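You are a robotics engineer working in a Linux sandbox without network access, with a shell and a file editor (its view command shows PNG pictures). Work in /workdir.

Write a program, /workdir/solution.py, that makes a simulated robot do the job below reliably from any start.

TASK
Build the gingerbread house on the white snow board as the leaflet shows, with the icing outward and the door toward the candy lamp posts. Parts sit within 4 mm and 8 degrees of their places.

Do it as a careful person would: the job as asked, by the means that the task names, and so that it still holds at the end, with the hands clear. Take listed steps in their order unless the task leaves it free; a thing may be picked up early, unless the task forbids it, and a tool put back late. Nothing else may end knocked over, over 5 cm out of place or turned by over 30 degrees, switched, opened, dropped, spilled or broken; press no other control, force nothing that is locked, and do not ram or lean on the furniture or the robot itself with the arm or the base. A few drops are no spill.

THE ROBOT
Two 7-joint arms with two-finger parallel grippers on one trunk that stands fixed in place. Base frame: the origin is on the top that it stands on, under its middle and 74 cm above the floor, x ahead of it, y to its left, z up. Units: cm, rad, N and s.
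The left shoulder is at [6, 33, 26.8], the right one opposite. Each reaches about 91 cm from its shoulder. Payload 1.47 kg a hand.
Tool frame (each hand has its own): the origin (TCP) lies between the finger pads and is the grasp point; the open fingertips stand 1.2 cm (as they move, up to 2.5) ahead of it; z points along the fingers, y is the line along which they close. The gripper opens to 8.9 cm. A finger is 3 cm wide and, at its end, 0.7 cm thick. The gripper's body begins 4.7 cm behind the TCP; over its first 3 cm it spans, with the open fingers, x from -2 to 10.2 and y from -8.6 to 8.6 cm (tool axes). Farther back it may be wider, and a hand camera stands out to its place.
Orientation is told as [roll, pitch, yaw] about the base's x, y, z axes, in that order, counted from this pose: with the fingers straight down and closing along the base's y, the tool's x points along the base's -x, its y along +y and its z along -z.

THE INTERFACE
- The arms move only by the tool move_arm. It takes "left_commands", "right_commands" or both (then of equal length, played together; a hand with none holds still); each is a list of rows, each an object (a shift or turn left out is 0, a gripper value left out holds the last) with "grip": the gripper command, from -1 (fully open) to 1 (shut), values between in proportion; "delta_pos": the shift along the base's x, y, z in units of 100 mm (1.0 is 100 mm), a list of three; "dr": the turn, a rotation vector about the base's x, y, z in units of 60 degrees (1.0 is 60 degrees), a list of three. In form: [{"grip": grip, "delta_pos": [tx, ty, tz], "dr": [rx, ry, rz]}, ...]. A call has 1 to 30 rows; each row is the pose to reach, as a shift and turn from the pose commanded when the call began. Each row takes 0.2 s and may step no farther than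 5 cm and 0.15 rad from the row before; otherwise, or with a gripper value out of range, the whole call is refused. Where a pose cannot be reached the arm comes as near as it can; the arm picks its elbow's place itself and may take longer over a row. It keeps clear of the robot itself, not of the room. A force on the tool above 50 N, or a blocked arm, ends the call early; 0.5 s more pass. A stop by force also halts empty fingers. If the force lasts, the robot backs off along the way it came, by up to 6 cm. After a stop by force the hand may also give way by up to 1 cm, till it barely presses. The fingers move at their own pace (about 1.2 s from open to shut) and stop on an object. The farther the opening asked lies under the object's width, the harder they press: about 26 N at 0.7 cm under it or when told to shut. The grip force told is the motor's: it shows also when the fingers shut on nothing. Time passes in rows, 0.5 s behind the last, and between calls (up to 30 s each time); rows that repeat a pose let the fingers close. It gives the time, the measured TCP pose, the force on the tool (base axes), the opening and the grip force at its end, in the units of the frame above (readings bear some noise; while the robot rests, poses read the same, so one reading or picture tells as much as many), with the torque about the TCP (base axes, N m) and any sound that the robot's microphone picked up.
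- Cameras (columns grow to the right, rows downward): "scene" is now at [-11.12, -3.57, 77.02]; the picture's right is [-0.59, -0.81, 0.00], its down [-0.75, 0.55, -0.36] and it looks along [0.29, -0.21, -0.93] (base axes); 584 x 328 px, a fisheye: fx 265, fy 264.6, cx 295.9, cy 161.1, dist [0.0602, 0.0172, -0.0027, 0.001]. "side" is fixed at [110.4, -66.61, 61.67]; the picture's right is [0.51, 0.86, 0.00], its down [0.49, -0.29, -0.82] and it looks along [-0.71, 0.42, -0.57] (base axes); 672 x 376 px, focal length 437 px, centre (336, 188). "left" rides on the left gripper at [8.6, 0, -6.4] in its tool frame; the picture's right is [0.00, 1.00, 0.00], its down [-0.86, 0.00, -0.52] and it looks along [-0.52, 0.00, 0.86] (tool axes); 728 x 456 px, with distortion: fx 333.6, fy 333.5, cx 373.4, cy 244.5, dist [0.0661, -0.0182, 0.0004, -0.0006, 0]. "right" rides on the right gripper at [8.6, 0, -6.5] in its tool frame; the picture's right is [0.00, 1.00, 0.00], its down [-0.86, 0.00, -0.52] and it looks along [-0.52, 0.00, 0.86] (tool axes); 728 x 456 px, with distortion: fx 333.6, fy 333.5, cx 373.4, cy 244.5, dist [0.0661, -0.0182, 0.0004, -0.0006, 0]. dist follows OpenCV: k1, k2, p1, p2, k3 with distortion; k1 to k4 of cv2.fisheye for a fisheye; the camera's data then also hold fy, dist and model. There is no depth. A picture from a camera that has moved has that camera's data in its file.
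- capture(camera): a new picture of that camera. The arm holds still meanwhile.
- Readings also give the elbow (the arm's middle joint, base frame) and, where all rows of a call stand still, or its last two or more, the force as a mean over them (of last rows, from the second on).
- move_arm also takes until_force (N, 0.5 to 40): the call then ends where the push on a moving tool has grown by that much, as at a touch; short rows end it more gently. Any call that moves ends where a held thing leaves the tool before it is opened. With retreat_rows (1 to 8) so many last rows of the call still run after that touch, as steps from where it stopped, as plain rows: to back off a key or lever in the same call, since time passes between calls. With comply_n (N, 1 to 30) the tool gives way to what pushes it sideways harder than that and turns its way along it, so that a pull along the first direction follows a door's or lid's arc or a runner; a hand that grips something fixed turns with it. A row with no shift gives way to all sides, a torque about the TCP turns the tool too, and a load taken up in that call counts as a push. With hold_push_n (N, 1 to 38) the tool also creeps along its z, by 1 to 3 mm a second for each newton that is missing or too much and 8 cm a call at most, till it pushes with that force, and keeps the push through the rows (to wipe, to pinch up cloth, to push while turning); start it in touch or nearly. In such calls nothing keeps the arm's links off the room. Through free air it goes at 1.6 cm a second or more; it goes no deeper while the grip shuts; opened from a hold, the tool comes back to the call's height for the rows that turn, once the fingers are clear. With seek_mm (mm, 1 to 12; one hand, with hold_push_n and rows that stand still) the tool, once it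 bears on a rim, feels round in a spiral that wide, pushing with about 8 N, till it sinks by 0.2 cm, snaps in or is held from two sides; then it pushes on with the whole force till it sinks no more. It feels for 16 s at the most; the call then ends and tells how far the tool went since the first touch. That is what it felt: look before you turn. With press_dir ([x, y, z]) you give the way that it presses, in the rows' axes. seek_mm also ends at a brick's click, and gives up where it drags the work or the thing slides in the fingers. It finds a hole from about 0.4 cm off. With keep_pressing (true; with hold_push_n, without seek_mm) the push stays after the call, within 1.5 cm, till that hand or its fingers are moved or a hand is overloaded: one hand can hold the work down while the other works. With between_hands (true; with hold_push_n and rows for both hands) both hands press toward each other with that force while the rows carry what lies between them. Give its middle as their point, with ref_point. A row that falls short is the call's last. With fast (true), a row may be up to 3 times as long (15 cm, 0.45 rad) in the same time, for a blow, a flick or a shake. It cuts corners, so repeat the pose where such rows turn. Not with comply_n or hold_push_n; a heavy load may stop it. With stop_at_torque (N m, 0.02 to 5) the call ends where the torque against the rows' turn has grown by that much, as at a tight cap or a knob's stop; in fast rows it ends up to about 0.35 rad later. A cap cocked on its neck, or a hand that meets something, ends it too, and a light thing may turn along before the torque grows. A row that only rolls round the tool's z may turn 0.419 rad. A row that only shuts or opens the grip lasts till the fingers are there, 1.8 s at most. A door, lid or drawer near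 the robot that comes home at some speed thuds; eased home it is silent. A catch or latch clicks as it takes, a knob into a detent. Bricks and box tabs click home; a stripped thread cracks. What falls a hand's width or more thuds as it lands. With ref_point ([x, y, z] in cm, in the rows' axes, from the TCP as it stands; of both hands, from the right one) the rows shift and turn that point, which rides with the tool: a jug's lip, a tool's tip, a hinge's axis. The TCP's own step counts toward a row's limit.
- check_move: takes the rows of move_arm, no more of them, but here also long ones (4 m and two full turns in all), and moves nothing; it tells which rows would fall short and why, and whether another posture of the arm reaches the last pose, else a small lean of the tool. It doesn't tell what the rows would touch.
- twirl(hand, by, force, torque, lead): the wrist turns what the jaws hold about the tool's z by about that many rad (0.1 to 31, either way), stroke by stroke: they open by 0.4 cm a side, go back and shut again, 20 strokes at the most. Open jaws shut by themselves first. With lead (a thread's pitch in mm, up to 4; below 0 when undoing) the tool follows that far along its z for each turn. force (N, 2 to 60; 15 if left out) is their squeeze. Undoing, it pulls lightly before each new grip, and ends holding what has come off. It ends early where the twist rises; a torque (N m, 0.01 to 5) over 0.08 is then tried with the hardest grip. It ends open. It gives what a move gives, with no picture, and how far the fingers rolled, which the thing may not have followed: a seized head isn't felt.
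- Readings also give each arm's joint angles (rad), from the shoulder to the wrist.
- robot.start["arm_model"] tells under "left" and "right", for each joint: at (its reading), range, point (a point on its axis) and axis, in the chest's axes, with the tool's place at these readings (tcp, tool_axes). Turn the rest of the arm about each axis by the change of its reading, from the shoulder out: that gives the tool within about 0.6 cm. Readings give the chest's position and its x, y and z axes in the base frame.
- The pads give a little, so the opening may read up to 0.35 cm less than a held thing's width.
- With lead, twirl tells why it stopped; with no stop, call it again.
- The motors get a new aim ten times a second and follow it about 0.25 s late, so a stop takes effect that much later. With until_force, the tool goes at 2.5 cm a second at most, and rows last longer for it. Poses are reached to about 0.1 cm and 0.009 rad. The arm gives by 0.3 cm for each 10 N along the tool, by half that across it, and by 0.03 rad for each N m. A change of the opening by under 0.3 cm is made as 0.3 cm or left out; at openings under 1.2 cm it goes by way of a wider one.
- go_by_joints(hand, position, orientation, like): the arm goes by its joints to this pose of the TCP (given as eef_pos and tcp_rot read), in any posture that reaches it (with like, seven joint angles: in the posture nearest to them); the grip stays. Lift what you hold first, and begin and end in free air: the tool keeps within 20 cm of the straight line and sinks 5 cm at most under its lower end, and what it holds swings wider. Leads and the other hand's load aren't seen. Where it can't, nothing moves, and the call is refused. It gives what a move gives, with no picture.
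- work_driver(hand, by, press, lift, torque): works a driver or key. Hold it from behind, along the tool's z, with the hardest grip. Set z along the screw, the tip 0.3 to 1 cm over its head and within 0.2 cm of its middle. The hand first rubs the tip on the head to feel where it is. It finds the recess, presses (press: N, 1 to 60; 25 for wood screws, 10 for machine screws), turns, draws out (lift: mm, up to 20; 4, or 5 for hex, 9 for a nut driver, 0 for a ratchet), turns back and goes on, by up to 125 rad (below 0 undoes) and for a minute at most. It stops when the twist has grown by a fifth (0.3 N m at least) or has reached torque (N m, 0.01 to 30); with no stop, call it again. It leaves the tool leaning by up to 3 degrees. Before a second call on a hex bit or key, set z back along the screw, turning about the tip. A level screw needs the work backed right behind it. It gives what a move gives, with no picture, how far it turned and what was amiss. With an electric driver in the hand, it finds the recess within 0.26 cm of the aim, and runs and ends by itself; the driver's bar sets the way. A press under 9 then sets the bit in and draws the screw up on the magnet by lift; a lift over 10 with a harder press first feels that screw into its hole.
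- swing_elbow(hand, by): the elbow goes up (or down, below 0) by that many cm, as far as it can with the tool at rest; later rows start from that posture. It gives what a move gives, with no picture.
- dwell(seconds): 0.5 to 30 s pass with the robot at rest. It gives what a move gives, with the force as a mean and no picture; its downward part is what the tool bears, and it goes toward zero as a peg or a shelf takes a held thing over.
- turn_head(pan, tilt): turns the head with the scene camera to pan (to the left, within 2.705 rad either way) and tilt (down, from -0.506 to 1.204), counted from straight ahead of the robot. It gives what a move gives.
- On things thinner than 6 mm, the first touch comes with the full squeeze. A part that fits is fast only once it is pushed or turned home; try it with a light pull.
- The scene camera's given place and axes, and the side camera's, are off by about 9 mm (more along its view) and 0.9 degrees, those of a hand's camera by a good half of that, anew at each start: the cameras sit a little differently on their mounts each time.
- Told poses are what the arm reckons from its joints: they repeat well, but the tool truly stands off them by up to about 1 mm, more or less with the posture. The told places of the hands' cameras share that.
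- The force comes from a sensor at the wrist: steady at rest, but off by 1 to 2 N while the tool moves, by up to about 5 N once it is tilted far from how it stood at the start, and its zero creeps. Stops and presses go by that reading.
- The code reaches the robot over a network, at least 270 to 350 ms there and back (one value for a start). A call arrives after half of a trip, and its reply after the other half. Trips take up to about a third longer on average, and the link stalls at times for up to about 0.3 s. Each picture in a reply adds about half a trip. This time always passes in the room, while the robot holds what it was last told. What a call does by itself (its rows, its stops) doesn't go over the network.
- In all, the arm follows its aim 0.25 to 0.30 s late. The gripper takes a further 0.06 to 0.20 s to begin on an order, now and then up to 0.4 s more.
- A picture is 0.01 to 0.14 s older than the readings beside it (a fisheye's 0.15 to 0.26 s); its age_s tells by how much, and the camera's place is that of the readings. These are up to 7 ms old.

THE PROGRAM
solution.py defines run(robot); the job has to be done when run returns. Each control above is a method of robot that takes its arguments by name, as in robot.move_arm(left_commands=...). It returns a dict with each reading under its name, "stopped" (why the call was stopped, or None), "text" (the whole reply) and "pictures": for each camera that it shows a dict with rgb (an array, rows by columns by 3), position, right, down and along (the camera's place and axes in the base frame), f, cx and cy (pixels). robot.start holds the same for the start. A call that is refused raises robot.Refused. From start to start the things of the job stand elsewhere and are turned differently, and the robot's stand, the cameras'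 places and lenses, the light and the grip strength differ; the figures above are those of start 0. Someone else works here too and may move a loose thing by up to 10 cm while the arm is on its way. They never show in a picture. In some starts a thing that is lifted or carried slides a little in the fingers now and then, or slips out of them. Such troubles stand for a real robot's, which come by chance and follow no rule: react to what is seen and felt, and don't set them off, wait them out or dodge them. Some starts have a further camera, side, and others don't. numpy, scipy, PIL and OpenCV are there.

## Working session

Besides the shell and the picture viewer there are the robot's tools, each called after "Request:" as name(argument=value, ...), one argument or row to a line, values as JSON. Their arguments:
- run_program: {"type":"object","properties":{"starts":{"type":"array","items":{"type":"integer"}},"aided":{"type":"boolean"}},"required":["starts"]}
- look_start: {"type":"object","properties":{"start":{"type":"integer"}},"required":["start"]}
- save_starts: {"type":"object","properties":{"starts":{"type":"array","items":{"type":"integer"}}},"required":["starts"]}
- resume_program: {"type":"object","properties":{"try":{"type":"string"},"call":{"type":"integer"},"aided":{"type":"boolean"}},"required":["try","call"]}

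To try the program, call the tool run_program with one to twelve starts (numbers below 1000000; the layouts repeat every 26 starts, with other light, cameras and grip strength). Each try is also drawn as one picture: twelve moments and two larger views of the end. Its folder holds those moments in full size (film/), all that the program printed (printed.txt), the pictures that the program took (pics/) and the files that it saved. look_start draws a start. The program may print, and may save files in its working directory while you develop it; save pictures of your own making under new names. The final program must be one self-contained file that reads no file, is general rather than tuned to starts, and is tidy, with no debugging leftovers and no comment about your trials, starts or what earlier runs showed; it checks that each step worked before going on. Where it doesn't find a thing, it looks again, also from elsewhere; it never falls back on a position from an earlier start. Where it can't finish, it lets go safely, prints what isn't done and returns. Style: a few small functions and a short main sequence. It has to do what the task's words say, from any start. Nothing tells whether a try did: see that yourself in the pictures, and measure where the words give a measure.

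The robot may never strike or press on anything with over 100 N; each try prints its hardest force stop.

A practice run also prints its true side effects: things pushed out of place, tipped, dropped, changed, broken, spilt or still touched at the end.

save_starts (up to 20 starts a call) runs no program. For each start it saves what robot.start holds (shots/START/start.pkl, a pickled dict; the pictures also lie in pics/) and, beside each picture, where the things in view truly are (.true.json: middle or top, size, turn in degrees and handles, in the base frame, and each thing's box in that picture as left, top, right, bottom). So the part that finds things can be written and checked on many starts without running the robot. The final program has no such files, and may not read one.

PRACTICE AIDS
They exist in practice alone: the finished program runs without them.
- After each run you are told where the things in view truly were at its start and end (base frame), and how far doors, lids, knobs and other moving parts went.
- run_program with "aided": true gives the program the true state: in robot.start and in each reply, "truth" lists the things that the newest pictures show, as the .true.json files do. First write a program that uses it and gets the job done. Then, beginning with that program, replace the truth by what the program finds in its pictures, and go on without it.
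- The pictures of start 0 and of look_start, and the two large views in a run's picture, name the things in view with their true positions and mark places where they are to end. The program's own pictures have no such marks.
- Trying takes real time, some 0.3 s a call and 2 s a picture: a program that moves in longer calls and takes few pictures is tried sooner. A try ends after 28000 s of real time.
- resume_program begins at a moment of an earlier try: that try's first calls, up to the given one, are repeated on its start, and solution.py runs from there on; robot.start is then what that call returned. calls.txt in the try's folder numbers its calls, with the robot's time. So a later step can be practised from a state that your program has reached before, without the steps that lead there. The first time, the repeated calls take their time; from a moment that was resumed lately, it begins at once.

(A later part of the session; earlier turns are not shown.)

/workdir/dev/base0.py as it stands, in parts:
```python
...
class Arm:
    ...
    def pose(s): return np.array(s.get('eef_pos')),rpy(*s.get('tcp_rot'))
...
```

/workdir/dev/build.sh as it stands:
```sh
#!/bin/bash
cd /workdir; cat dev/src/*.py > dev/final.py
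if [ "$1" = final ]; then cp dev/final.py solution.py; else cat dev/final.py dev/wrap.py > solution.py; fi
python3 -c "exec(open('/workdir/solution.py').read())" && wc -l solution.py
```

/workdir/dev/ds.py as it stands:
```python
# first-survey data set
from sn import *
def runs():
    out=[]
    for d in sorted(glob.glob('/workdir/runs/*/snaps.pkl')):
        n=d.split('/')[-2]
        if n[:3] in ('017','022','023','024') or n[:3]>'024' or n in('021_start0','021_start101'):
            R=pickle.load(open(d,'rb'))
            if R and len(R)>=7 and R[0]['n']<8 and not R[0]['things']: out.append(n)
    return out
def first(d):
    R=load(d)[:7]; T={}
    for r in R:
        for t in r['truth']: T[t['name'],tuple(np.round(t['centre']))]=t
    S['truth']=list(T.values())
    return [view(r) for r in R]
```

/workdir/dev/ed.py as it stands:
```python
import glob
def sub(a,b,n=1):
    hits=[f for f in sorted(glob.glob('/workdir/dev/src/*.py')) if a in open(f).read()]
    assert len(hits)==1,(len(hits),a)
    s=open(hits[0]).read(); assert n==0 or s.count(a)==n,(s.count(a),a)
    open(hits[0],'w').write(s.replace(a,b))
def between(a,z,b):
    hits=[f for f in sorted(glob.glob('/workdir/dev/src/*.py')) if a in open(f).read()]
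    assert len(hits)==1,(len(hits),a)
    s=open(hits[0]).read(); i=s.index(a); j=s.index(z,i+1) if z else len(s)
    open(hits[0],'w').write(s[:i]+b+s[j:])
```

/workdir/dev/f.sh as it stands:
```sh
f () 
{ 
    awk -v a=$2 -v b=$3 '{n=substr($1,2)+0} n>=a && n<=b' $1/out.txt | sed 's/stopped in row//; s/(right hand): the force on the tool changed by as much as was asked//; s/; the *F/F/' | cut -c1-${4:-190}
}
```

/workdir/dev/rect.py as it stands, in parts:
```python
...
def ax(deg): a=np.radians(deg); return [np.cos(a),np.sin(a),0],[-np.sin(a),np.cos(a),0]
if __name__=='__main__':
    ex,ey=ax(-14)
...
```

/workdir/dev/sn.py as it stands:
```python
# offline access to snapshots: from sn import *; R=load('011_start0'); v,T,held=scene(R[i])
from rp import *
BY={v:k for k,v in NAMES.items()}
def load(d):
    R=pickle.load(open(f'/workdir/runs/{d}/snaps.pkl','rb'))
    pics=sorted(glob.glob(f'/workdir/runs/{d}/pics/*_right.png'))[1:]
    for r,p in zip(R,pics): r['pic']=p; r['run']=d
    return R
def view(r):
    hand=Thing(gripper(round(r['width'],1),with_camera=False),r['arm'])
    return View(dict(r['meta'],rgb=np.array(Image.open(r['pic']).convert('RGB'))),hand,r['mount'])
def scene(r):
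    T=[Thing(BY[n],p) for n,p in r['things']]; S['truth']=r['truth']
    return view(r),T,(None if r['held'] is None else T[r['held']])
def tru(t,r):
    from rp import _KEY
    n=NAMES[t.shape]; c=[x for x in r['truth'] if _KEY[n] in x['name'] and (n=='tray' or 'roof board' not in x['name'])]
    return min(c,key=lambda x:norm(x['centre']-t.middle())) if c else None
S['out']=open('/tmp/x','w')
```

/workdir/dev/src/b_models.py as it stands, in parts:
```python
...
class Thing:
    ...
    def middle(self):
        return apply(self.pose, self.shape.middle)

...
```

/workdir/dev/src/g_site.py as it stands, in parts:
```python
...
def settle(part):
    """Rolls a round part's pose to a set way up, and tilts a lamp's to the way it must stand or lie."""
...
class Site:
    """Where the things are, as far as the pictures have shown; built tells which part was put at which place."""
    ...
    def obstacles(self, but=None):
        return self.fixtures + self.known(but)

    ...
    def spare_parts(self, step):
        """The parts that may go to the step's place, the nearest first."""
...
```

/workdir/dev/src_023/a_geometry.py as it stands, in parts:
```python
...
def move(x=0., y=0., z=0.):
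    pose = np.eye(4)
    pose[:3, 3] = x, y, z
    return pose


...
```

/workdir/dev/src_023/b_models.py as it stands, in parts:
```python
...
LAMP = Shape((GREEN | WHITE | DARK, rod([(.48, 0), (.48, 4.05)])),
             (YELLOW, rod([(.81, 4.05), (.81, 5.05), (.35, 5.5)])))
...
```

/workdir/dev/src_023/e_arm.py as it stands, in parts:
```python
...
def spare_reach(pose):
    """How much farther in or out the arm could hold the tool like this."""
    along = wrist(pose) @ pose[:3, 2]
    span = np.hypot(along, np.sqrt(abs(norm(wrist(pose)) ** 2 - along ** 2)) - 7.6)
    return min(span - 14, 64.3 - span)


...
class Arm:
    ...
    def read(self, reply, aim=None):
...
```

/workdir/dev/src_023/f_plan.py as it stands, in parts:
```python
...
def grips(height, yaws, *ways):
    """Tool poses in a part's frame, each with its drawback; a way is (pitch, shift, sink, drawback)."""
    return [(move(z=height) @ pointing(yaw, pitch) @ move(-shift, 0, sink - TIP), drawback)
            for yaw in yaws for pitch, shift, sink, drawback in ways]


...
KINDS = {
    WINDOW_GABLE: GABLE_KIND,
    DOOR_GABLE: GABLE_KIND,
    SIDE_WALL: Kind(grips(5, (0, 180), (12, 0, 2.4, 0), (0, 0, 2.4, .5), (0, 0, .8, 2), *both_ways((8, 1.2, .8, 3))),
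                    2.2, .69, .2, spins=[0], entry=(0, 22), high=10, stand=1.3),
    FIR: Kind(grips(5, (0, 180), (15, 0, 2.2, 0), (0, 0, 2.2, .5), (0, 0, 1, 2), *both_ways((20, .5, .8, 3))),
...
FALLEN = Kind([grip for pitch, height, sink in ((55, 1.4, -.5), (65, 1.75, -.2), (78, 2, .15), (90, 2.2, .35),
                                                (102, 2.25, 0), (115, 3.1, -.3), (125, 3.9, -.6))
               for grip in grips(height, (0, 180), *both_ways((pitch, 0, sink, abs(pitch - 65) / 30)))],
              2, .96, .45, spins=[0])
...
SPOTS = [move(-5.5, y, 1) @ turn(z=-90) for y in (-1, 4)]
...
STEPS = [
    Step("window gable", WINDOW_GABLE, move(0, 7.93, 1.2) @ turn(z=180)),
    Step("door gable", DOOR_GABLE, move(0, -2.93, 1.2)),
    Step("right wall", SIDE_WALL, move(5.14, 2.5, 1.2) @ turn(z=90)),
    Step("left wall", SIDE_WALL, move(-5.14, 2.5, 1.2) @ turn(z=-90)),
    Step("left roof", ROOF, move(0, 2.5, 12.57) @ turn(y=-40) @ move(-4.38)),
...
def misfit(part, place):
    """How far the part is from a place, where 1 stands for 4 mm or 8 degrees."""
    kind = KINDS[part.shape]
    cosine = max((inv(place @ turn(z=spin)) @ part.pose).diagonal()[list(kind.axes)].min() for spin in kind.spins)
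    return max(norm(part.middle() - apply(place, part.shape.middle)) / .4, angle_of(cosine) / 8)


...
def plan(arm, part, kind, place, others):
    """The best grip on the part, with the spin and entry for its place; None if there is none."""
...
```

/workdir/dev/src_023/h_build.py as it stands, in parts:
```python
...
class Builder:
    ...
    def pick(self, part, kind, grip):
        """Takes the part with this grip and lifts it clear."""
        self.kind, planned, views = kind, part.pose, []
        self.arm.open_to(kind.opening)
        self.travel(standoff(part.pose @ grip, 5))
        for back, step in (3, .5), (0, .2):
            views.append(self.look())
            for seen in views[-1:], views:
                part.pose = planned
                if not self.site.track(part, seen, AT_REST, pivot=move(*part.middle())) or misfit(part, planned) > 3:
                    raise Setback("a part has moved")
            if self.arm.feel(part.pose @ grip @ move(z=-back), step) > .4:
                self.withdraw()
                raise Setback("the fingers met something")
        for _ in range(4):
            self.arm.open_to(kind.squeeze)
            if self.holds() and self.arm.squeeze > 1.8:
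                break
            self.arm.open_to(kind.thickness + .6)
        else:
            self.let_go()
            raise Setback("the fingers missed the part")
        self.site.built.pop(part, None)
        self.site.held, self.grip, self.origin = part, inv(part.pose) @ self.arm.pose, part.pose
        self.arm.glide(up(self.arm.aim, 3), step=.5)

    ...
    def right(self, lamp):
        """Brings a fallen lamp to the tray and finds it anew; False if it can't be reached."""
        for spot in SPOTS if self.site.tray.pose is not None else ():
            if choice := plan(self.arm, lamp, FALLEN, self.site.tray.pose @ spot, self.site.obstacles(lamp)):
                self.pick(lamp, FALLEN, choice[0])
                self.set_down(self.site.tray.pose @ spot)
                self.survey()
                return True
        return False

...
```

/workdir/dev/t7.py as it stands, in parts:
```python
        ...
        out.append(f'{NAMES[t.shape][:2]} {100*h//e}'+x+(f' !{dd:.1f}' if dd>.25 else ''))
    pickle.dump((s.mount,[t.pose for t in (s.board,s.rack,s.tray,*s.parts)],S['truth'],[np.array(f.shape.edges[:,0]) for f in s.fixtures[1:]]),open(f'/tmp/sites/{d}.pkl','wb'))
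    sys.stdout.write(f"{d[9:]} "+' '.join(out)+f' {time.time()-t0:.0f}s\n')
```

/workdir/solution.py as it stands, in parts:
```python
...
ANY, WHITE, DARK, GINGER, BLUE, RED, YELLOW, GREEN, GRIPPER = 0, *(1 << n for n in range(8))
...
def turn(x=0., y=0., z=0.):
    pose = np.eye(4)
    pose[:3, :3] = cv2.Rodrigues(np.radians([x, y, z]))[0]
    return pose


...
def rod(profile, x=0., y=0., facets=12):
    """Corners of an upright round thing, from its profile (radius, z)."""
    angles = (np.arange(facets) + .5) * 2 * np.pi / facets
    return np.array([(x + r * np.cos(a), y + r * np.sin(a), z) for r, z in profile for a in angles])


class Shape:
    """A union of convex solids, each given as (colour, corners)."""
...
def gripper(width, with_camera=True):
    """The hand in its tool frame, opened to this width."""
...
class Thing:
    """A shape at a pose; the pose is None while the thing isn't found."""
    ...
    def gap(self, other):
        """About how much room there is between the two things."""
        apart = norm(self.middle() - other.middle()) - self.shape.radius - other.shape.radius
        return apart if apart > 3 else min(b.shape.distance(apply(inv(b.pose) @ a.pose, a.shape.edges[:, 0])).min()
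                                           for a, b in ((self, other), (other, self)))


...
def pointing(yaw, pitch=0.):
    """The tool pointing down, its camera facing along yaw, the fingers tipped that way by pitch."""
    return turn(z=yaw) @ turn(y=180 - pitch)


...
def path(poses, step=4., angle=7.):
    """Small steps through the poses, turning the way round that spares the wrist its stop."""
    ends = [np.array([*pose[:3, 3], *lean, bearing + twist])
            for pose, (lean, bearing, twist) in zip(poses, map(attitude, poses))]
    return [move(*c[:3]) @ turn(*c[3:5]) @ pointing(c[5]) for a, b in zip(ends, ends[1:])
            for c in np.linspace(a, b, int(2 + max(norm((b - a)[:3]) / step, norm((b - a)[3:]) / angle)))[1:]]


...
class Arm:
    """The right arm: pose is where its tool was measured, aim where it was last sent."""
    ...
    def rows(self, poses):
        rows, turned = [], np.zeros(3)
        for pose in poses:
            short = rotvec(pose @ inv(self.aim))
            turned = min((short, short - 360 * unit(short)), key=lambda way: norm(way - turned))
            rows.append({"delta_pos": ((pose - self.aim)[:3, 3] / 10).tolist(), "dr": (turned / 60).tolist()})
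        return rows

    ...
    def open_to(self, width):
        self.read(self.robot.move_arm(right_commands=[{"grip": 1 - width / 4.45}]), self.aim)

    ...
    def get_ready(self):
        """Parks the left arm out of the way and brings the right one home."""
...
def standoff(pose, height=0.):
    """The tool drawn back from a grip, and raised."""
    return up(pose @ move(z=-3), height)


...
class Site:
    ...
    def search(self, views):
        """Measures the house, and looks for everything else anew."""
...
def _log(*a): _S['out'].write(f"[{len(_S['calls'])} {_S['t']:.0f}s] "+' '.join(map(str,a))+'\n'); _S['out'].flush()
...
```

View /tmp/a.png

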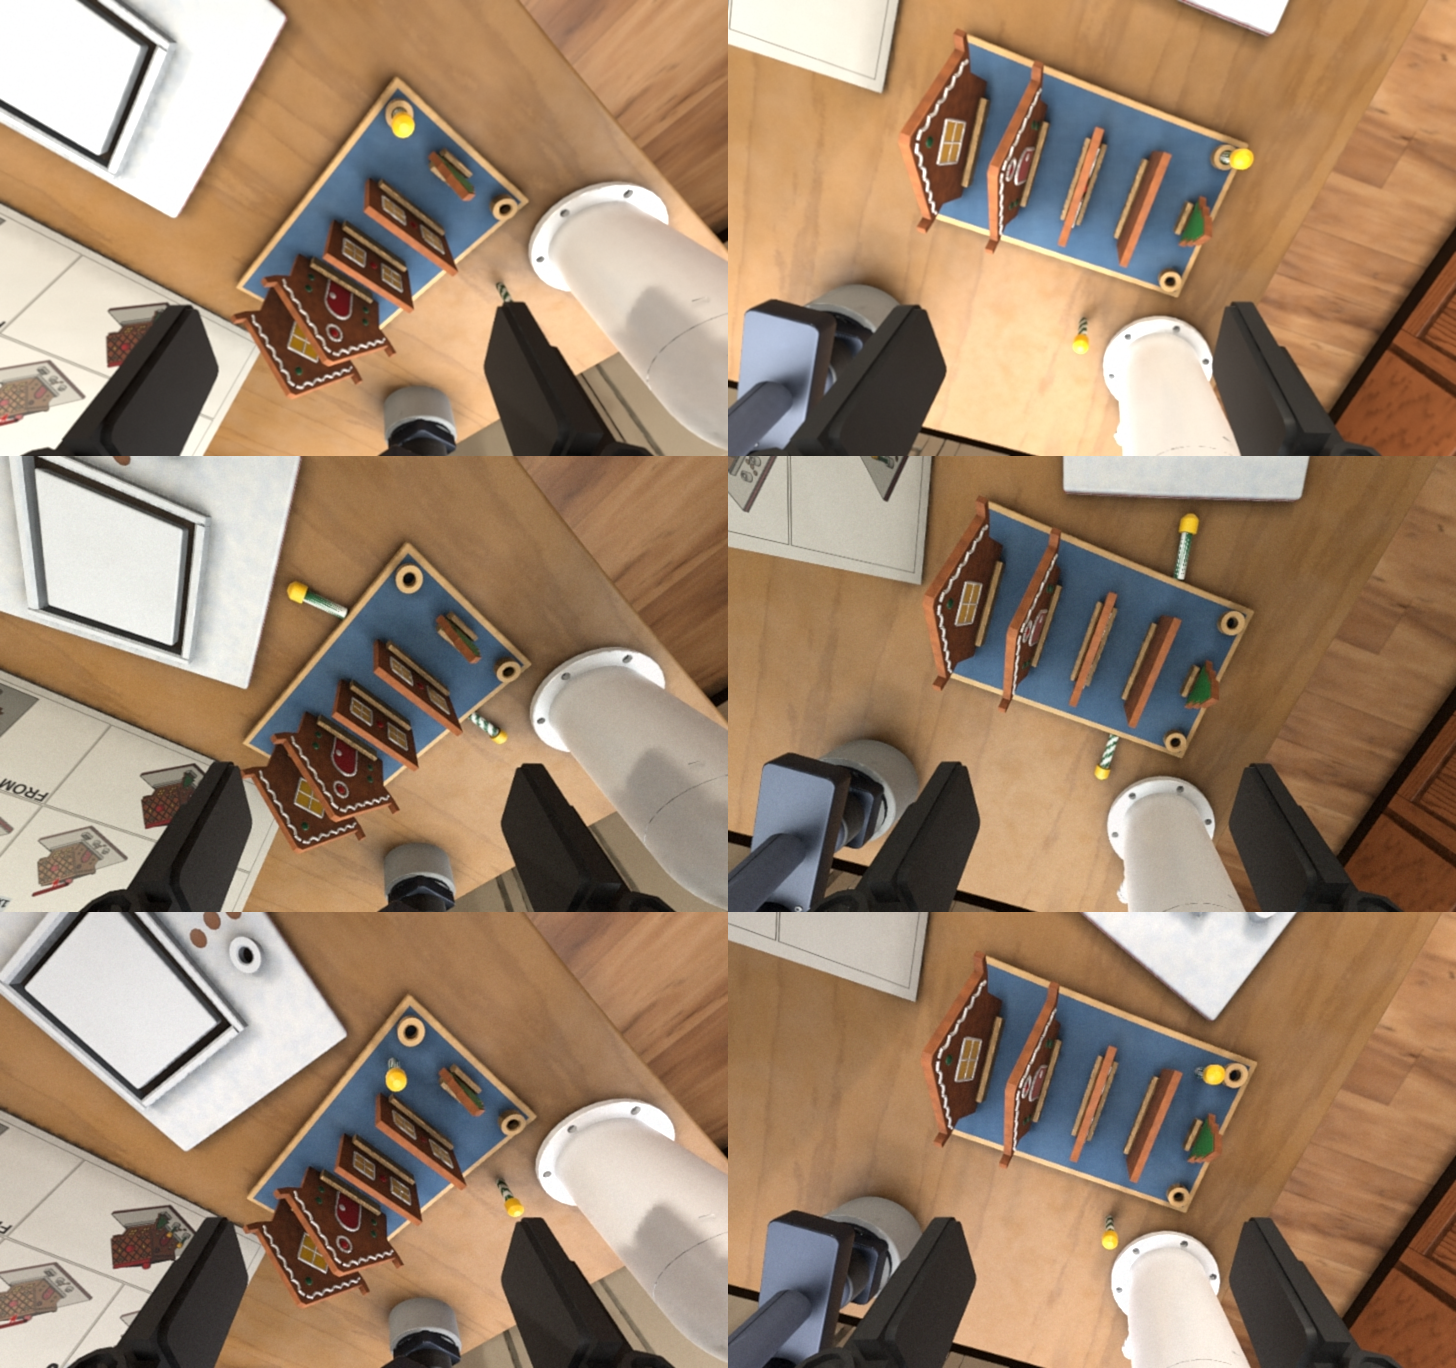

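```bash
cd /workdir/runs; source ../dev/f.sh; f 023_start301 338 362 200 | grep -v "track\|best [^l]" | head -20; cd ../dev; cat > t10.py <<'E'
# offline plans for the lamps of every recorded layout
from ds import *
import builtins; print=builtins.print
class A:
    def can_follow(s,*p): return True
def site(d):
    m,P,tr,_=pickle.load(open(f'/tmp/sites/{d}.pkl','rb')); S['truth']=tr; s=Site()
    for t,p in zip((s.board,s.rack,s.tray,*s.parts),P): t.pose=p
    left=list(s.parts)
    for st in STEPS[:7]:
        p=[x for x in left if x.shape is st.shape][0]; left.remove(p); p.pose=s.board.pose@st.place; s.built[p]=st.place
    return s
if __name__=='__main__':
  seen=set()
  for d in runs():
    L=int(d.split('start')[1])%26
    if L in seen: continue
    seen.add(L); s=site(d); lamps=[p for p in s.parts if p.shape is LAMP]
    for p in lamps:
        if p.pose is None: p.pose=move(8.4,-23,0)
    out=[]
    for st in STEPS[7:9]:
        for p in s.spare_parts(st):
            settle(p); S['out']=open('/tmp/x','w')
            if p.pose[2,2]<.8: out.append('fallen'); c=1
            else:
                c=plan(A(),p,KINDS[LAMP],s.board.pose@st.place,s.obstacles(p)); l=open('/tmp/x').read()
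                out.append(f'{p.middle()[:2].round(0)} '+(l[l.index('drawback')+9:l.index('tcp')]+l[l.index('pick'):l.index('cpu')]+f'sp {spare_reach(p.pose@c[0]):.1f}' if c else 'NONE'))
            if c: p.pose=s.board.pose@st.place; break
    print(L,' | '.join(out))
E
python3 t10.py
```

```text
[338 808s] check: right hand would fall short: row 4, 5 (row 4: the arm would meet the robot's body; short by 6.4 cm and 0.0 rad; another posture of the arm reaches the last pose)
[339 808s] check: right hand would fall short: row 4, 5 (row 4: the arm would meet the robot's body; short by 6.4 cm and 0.0 rad; another posture of the arm reaches the last pose)
[340 808s] check: right hand would fall short: row 8, 9, 10 (row 8: the arm would meet the robot's body; short by 6.4 cm and 0.0 rad; another posture of the arm reaches the last pose)
[341 808s] check: right hand would fall short: row 8, 9, 10 (row 8: the arm would meet the robot's body; short by 6.4 cm and 0.0 rad; another posture of the arm reaches the last pose)
[342 808s] check: right hand would fall short: row 8, 9, 10 (row 8: the arm would meet the robot's body; short by 6.2 cm and 0.0 rad; another posture of the arm reaches the last pose)
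[343 808s] check: right hand would fall short: row 8, 9, 10 (row 8: the arm would meet the robot's body; short by 6.2 cm and 0.0 rad; another posture of the arm reaches the last pose)
[343 808s] PLAN none lamp at(12.3 -23.9 0.8) tilt 86 ERR(0.1 0.0 0.1) ttilt 86
[344 808s] check: right hand would fall short: row 4, 5 (row 4: the arm would meet the robot's body; short by 6.4 cm and 0.0 rad; another posture of the arm reaches the last pose)
[345 808s] check: right hand would fall short: row 4, 5 (row 4: the arm would meet the robot's body; short by 6.4 cm and 0.0 rad; another posture of the arm reaches the last pose)
[346 808s] check: right hand would fall short: row 8, 9, 10 (row 8: the arm would meet the robot's body; short by 6.4 cm and 0.0 rad; another posture of the arm reaches the last pose)
[347 808s] check: right hand would fall short: row 8, 9, 10 (row 8: the arm would meet the robot's body; short by 6.4 cm and 0.0 rad; another posture of the arm reaches the last pose)
[348 808s] check: right hand would fall short: row 8, 9, 10 (row 8: the arm would meet the robot's body; short by 6.2 cm and 0.0 rad; another posture of the arm reaches the last pose)
[349 808s] check: right hand would fall short: row 8, 9, 10 (row 8: the arm would meet the robot's body; short by 6.2 cm and 0.0 rad; another posture of the arm reaches the last pose)
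[349 808s] PLAN none lamp at(12.3 -23.9 0.8) tilt 86 ERR(0.1 0.0 0.1) ttilt 86
[350 808s] check: right hand would fall short: row 4, 5 (row 4: the arm would meet the robot's body; short by 6.4 cm and 0.0 rad; another posture of the arm reaches the last pose)
[351 808s] check: right hand would fall short: row 4, 5 (row 4: the arm would meet the robot's body; short by 6.4 cm and 0.0 rad; another posture of the arm reaches the last pose)
[352 808s] check: right hand would fall short: row 8, 9 (row 8: the arm would meet the robot's body; short by 6.4 cm and 0.0 rad; another posture of the arm reaches the last pose)
[353 808s] check: right hand would fall short: row 8, 9 (row 8: the arm would meet the robot's body; short by 6.4 cm and 0.0 rad; another posture of the arm reaches the last pose)
[354 808s] check: right hand would fall short: row 8, 9 (row 8: the arm would meet the robot's body; short by 6.2 cm and 0.0 rad; another posture of the arm reaches the last pose)
[355 808s] check: right hand would fall short: row 8, 9 (row 8: the arm would meet the robot's body; short by 6.2 cm and 0.0 rad; another posture of the arm reaches the last pose)
0 fallen | [ 22. -33.] [1] pick lean/twist (6 14) 163 put (15 0) 92 sp 2.2
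23 [ 29. -27.] [0] pick lean/twist (-11 10) 207 put (15 -0) 90 sp 8.8 | [ 11. -24.] [1] pick lean/twist (-22 20) 174 put (30 -1) 98 sp 3.0
1 [ 30. -27.] [0] pick lean/twist (-6 14) 187 put (15 3) 106 sp 10.2 | [ 11. -24.] [1] pick lean/twist (-26 16) 180 put (30 -1) 101 sp 3.4
2 [ 30. -29.] [0] pick lean/twist (-5 14) 190 put (15 -0) 90 sp 9.7 | [ 13. -21.] [1] pick lean/twist (-27 12) 183 put (30 -1) 97 sp 6.8
3 [ 34. -29.] [1] pick lean/twist (-0 -0) 183 put (0 0) 102 sp 6.7 | [ 12. -12.] [0] pick lean/twist (-14 5) 177 put (15 1) 95 sp 7.5
5 fallen | [ 10. -15.] [0] pick lean/twist (-15 3) 181 put (15 2) 99 sp 4.3
6 [ 34. -24.] [0] pick lean/twist (-13 8) 213 put (15 3) 111 sp 13.5 | [ 15. -17.] [0] pick lean/twist (-12 9) 175 put (15 -1) 97 sp 4.3
7 [ 33. -25.] [0] pick lean/twist (4 15) 155 put (15 3) 103 sp 12.6 | [ 21. -26.] [1] pick lean/twist (6 14) 145 put (15 -1) 88 sp 0.8
10 fallen | [ 18. -15.] [0] pick lean/twist (-14 6) 187 put (15 -2) 82 sp 7.1
13 fallen | [ 16. -22.] [1] pick lean/twist (-13 7) 188 put (15 3) 101 sp 1.5
15 fallen | fallen
21 [ 32. -19.] [0] pick lean/twist (-12 8) 203 put (15 1) 99 sp 14.6 | [ 22. -33.] [1] pick lean/twist (28 12) 143 put (29 9) 123 sp 3.4
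24 fallen | [ 12. -18.] [0] pick lean/twist (-13 7) 175 put (15 -1) 89 sp 1.6
8 [ 30. -26.] [0] pick lean/twist (-9 12) 196 put (15 0) 93 sp 9.9 | [ 18. -31.] [1] pick lean/twist (-2 30) 177 put (30 1) 101 sp 5.0
9 [ 30. -30.] [0] pick lean/twist (0 15) 174 put (14 5) 108 sp 10.0 | [ 11. -22.] [1] pick lean/twist (-26 14) 179 put (28 9) 117 sp 5.4
11 [ 30. -30.] [0] pick lean/twist (1 15) 170 put (14 4) 106 sp 9.9 | [  8. -23.] [1] pick lean/twist (-29 8) 179 put (29 8) 113 sp 3.3
12 [ 33. -24.] [0] pick lean/twist (7 13) 143 put (15 -0) 93 sp 12.3 | [ 14. -25.] [1] pick lean/twist (-24 17) 184 put (29 8) 116 sp 4.4
14 [ 32. -26.] [0] pick lean/twist (-10 12) 200 put (15 2) 99 sp 11.8 | [ 16. -18.] [0] pick lean/twist (-12 9) 176 put (15 -2) 83 sp 3.6
16 [ 32. -25.] [0] pick lean/twist (3 15) 156 put (15 3) 98 sp 11.9 | [ 14. -20.] [1] pick lean/twist (-14 6) 185 put (15 3) 98 sp 1.4
17 [ 34. -19.] [0] pick lean/twist (-12 9) 204 put (15 4) 108 sp 16.0 | [ 17. -21.] [0] pick lean/twist (-14 5) 196 put (15 -0) 94 sp 2.3
18 [ 32. -23.] [0] pick lean/twist (-12 9) 206 put (14 6) 113 sp 12.1 | [ 20. -33.] [1] pick lean/twist (25 17) 152 put (28 11) 121 sp 3.4
19 [ 29. -22.] [0] pick lean/twist (5 14) 142 put (15 0) 98 sp 9.1 | [ 17. -21.] [0] pick lean/twist (-11 10) 180 put (15 0) 99 sp 2.7
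20 [ 33. -21.] [0] pick lean/twist (-14 6) 216 put (14 5) 110 sp 13.6 | [ 16. -18.] [0] pick lean/twist (-12 8) 179 put (15 1) 96 sp 3.9
22 [ 30. -27.] [1] pick lean/twist (-12 9) 210 put (15 3) 102 sp 9.4 | [ 14. -18.] [0] pick lean/twist (-14 4) 188 put (15 -0) 86 sp 2.4
```

```bash
cd /workdir/dev; cat > probe.py <<'E'

def _probe(robot):
    import re
    arm=Arm(robot); arm.get_ready(); arm.open_to(2); L=move(12.3,-23.9,.7); out=[]
    for yaw in (180,0):
      for roll in (0,10,20,30,45):
        row=[]
        for pitch in (0,12,25,35,45,60):
            pose=L@turn(x=-roll)@turn(y=pitch)@pointing(yaw)@move(z=-2.2)
            t=robot.check_move(right_commands=arm.rows(path([arm.aim,standoff(pose,8),pose],40,45)))['text']
            m=re.search(r'short by ([\d.]+)',t); row.append((m.group(1) if m else 'ok')+('B' if 'body' in t else '')+f'({spare_reach(pose):.0f},{Thing(gripper(2),pose).gap(Thing(Shape((ANY,rod([(5,0),(5,30)],6,-33))),np.eye(4))):.1f})')
        _log(yaw,roll,*row)
    for x,y in ((14,-23.9),(16,-23.9),(12.3,-22),(12.3,-20),(12.3,-18)):
        row=[]
        for pitch in (12,25,35,45):
            pose=move(x,y,.7)@turn(y=pitch)@pointing(180)@move(z=-2.2)
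            t=robot.check_move(right_commands=arm.rows(path([arm.aim,standoff(pose,8),pose],40,45)))['text']
            m=re.search(r'short by ([\d.]+)',t); row.append((m.group(1) if m else 'ok')+('B' if 'body' in t else '')+f'({spare_reach(pose):.0f})')
        _log(x,y,*row)
_run=_probe
E
./build.sh; cat probe.py >> ../solution.py
```

```text
1166 solution.py
```

Request:
run_program(
  starts=[301],
  aided=true,
)

```text
start 301: the program ran to its end; ended at 41 s after 84 calls; force stops 0; side effects: none; picture: runs/025_start301/film.png
truly, at the start (base frame, cm): white snow board middle [49.3, -17.3, 1.2], turned 18.0 degrees; gingerbread window gable middle [23.5, -6.8, 6.5], turned 0.0 degrees; gingerbread door gable middle [23.5, -12.4, 6.5], turned 0.0 degrees; gingerbread side wall middle [23.5, -18.0, 4.2], turned 0.0 degrees; gingerbread side wall middle [23.5, -23.6, 4.2], turned 0.0 degrees; gingerbread roof middle [76.0, -10.3, 2.3], turned 85.0 degrees; gingerbread roof middle [75.0, -21.9, 2.3], turned 85.0 degrees; peppermint ridge stick middle [74.3, -30.9, 2.3], turned 85.0 degrees; candy lamp post middle [12.2, -23.9, 0.7], turned -88.0 degrees; candy lamp post middle [34.8, -23.0, 0.7], turned -97.0 degrees; iced fir cookie middle [23.5, -29.2, 4.4], turned 0.0 degrees; gingerbread leaflet middle [42.7, 11.2, 13.3], turned 6.0 degrees; gingerbread rack middle [23.5, -18.0, 1.2], turned 0.0 degrees
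truly, at the end (base frame, cm): white snow board middle [49.3, -17.3, 1.2], turned 18.0 degrees; gingerbread window gable middle [23.5, -6.8, 6.5], turned 0.0 degrees; gingerbread door gable middle [23.5, -12.4, 6.5], turned 0.0 degrees; gingerbread side wall middle [23.5, -18.0, 4.2], turned 0.0 degrees; gingerbread side wall middle [23.5, -23.6, 4.2], turned 0.0 degrees; gingerbread roof middle [76.0, -10.3, 2.3], turned 85.0 degrees; gingerbread roof middle [75.0, -21.9, 2.3], turned 85.0 degrees; peppermint ridge stick middle [74.3, -30.9, 2.3], turned 85.0 degrees; candy lamp post middle [12.2, -23.9, 0.7], turned -88.0 degrees; candy lamp post middle [34.8, -23.0, 0.7], turned -97.0 degrees; iced fir cookie middle [23.5, -29.2, 4.4], turned 0.0 degrees; gingerbread rack middle [23.5, -18.0, 1.2], turned 0.0 degrees; gingerbread leaflet middle [42.7, 11.2, 13.3], turned 6.0 degrees; roof board middle [75.2, -19.7, 1.1], turned -5.0 degrees
```

```bash
cd /workdir/runs; grep -v check: 025_start301/out.txt; grep check: 025_start301/out.txt | sed 's/.*(row [0-9]*://; s/short by.*rad//' | sort | uniq -c
```

```text
[10 13s] 180 0 1.6B(-10,0.2) 4.9(-6,2.0) ok(-1,2.7) ok(3,2.6) ok(7,2.9) ok(14,3.1)
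[16 13s] 180 10 3.7(-6,1.7) ok(-3,2.0) ok(1,2.7) ok(5,2.8) ok(9,2.9) ok(14,3.2)
[22 13s] 180 20 ok(-2,2.2) ok(1,2.8) ok(4,2.9) ok(7,2.9) ok(11,3.2) ok(16,3.5)
[28 13s] 180 30 ok(3,2.6) ok(5,2.9) ok(8,2.8) ok(10,3.2) ok(13,3.3) ok(17,3.5)
[34 13s] 180 45 ok(9,3.1) ok(11,2.9) ok(13,3.1) ok(15,3.6) ok(17,3.9) ok(20,3.6)
[40 13s] 0 0 3.1B(-10,0.2) 4.9(-6,2.0) ok(-1,2.7) ok(3,2.6) ok(7,2.9) ok(14,3.1)
[46 13s] 0 10 3.8(-6,1.7) ok(-3,2.0) ok(1,2.7) ok(5,2.8) ok(9,2.9) ok(14,3.2)
[52 13s] 0 20 ok(-2,2.2) ok(1,2.8) ok(4,2.9) ok(7,2.9) ok(11,3.2) ok(16,3.5)
[58 13s] 0 30 ok(3,2.6) ok(5,2.9) ok(8,2.8) ok(10,3.2) ok(13,3.3) ok(17,3.5)
[64 13s] 0 45 ok(9,3.1) ok(11,2.9) ok(13,3.1) ok(15,3.6) ok(17,3.9) ok(20,3.6)
[68 13s] 14 -23.9 2.1(-5) ok(0) ok(5) ok(9)
[72 13s] 16 -23.9 ok(-3) ok(2) ok(7) ok(11)
[76 13s] 12.3 -22 2.5(-5) ok(-0) ok(4) ok(8)
[80 13s] 12.3 -20 ok(-4) ok(1) ok(5) ok(9)
[84 13s] 12.3 -18 ok(-2) ok(2) ok(6) ok(10)
      4  joint 2, 4 at its end (1 is at the shoulder);  about the base axes)
      2  joint 2, 4 at its end (1 is at the shoulder); ; another posture of the arm reaches the last pose)
      2  the arm would meet the robot's body;  about the base axes)
```

```bash
cd /workdir/dev; python3 - <<'E'
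from ed import *
sub('''        self.kind, planned, views = kind, part.pose, []
        self.arm.open_to(kind.opening)
''','''        self.kind, planned, views = kind, part.pose, []
''')
sub('''        kind = KINDS[part.shape]
        if choice := plan(''','''        kind = KINDS[part.shape]
        self.arm.open_to(kind.opening)
        if choice := plan(''')
sub('''        for spot in SPOTS if''','''        self.arm.open_to(FALLEN.opening)
        for spot in SPOTS if''')
E
cd /workdir/runs; source ../dev/f.sh; f 023_start286 249 280 200 | grep -v "track [^l]\|best [^l]"; grep "^truly\|lamp" 023_start286/printed.txt | head -3
```

```text
[249 540s] PLAN fallen drawback [0.0] tcp (2.4 -0.0 2.9) z (-0.91 0.00 -0.42) pick lean/twist (-4 10) 4 put (21 2) 277 cpu 27
[252 546s]   track lamp (10, 68) at(34.7 -24.8 1.1) tilt 76 ERR(0.1 -0.3 0.4) ttilt 86
[252 546s]   track lamp (10, 68) at(34.7 -24.8 1.1) tilt 76 ERR(0.1 -0.3 0.4) ttilt 86
[254 550s]   track lamp (5, 69) None
[254 550s] PRINT right lamp post: a part has moved
[269 578s]   best lamp [(258, 387), (150, 255), (73, 102)] at(34.6 -24.4 0.6) tilt 84 ERR(-0.0 0.1 -0.1) ttilt 86
[269 578s]   best lamp [(73, 102), (65, 139), (34, 104)] at(22.6 -33.2 2.8) tilt 5 ERR(0.2 -0.0 -0.0) ttilt 0
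[272 596s] PLAN none lamp at(34.6 -24.4 0.7) tilt 86 ERR(-0.0 0.1 -0.0) ttilt 86
[272 596s] PLAN none lamp at(34.6 -24.4 0.7) tilt 86 ERR(-0.0 0.1 -0.0) ttilt 86
[273 596s] PLAN fallen drawback [0.0] tcp (2.4 -0.0 2.9) z (-0.91 0.00 -0.42) pick lean/twist (-10 19) 9 put (21 2) 277 cpu 35
[276 602s]   track lamp (46, 79) at(34.6 -24.3 0.7) tilt 86 ERR(-0.0 0.2 -0.0) ttilt 86
[276 602s]   track lamp (46, 79) at(34.6 -24.3 0.7) tilt 86 ERR(-0.0 0.2 -0.0) ttilt 86
[278 605s]   track lamp (28, 75) at(34.6 -24.3 0.7) tilt 86 ERR(0.0 0.2 -0.0) ttilt 86
[278 605s]   track lamp (67, 155) at(34.6 -24.3 0.7) tilt 86 ERR(0.0 0.2 -0.0) ttilt 86
[280 612s]   grip 0.45 0.99 16.4
right lamp post: a part has moved
```

```bash
cd /workdir/dev; ./build.sh
```

```text
1167 solution.py
```

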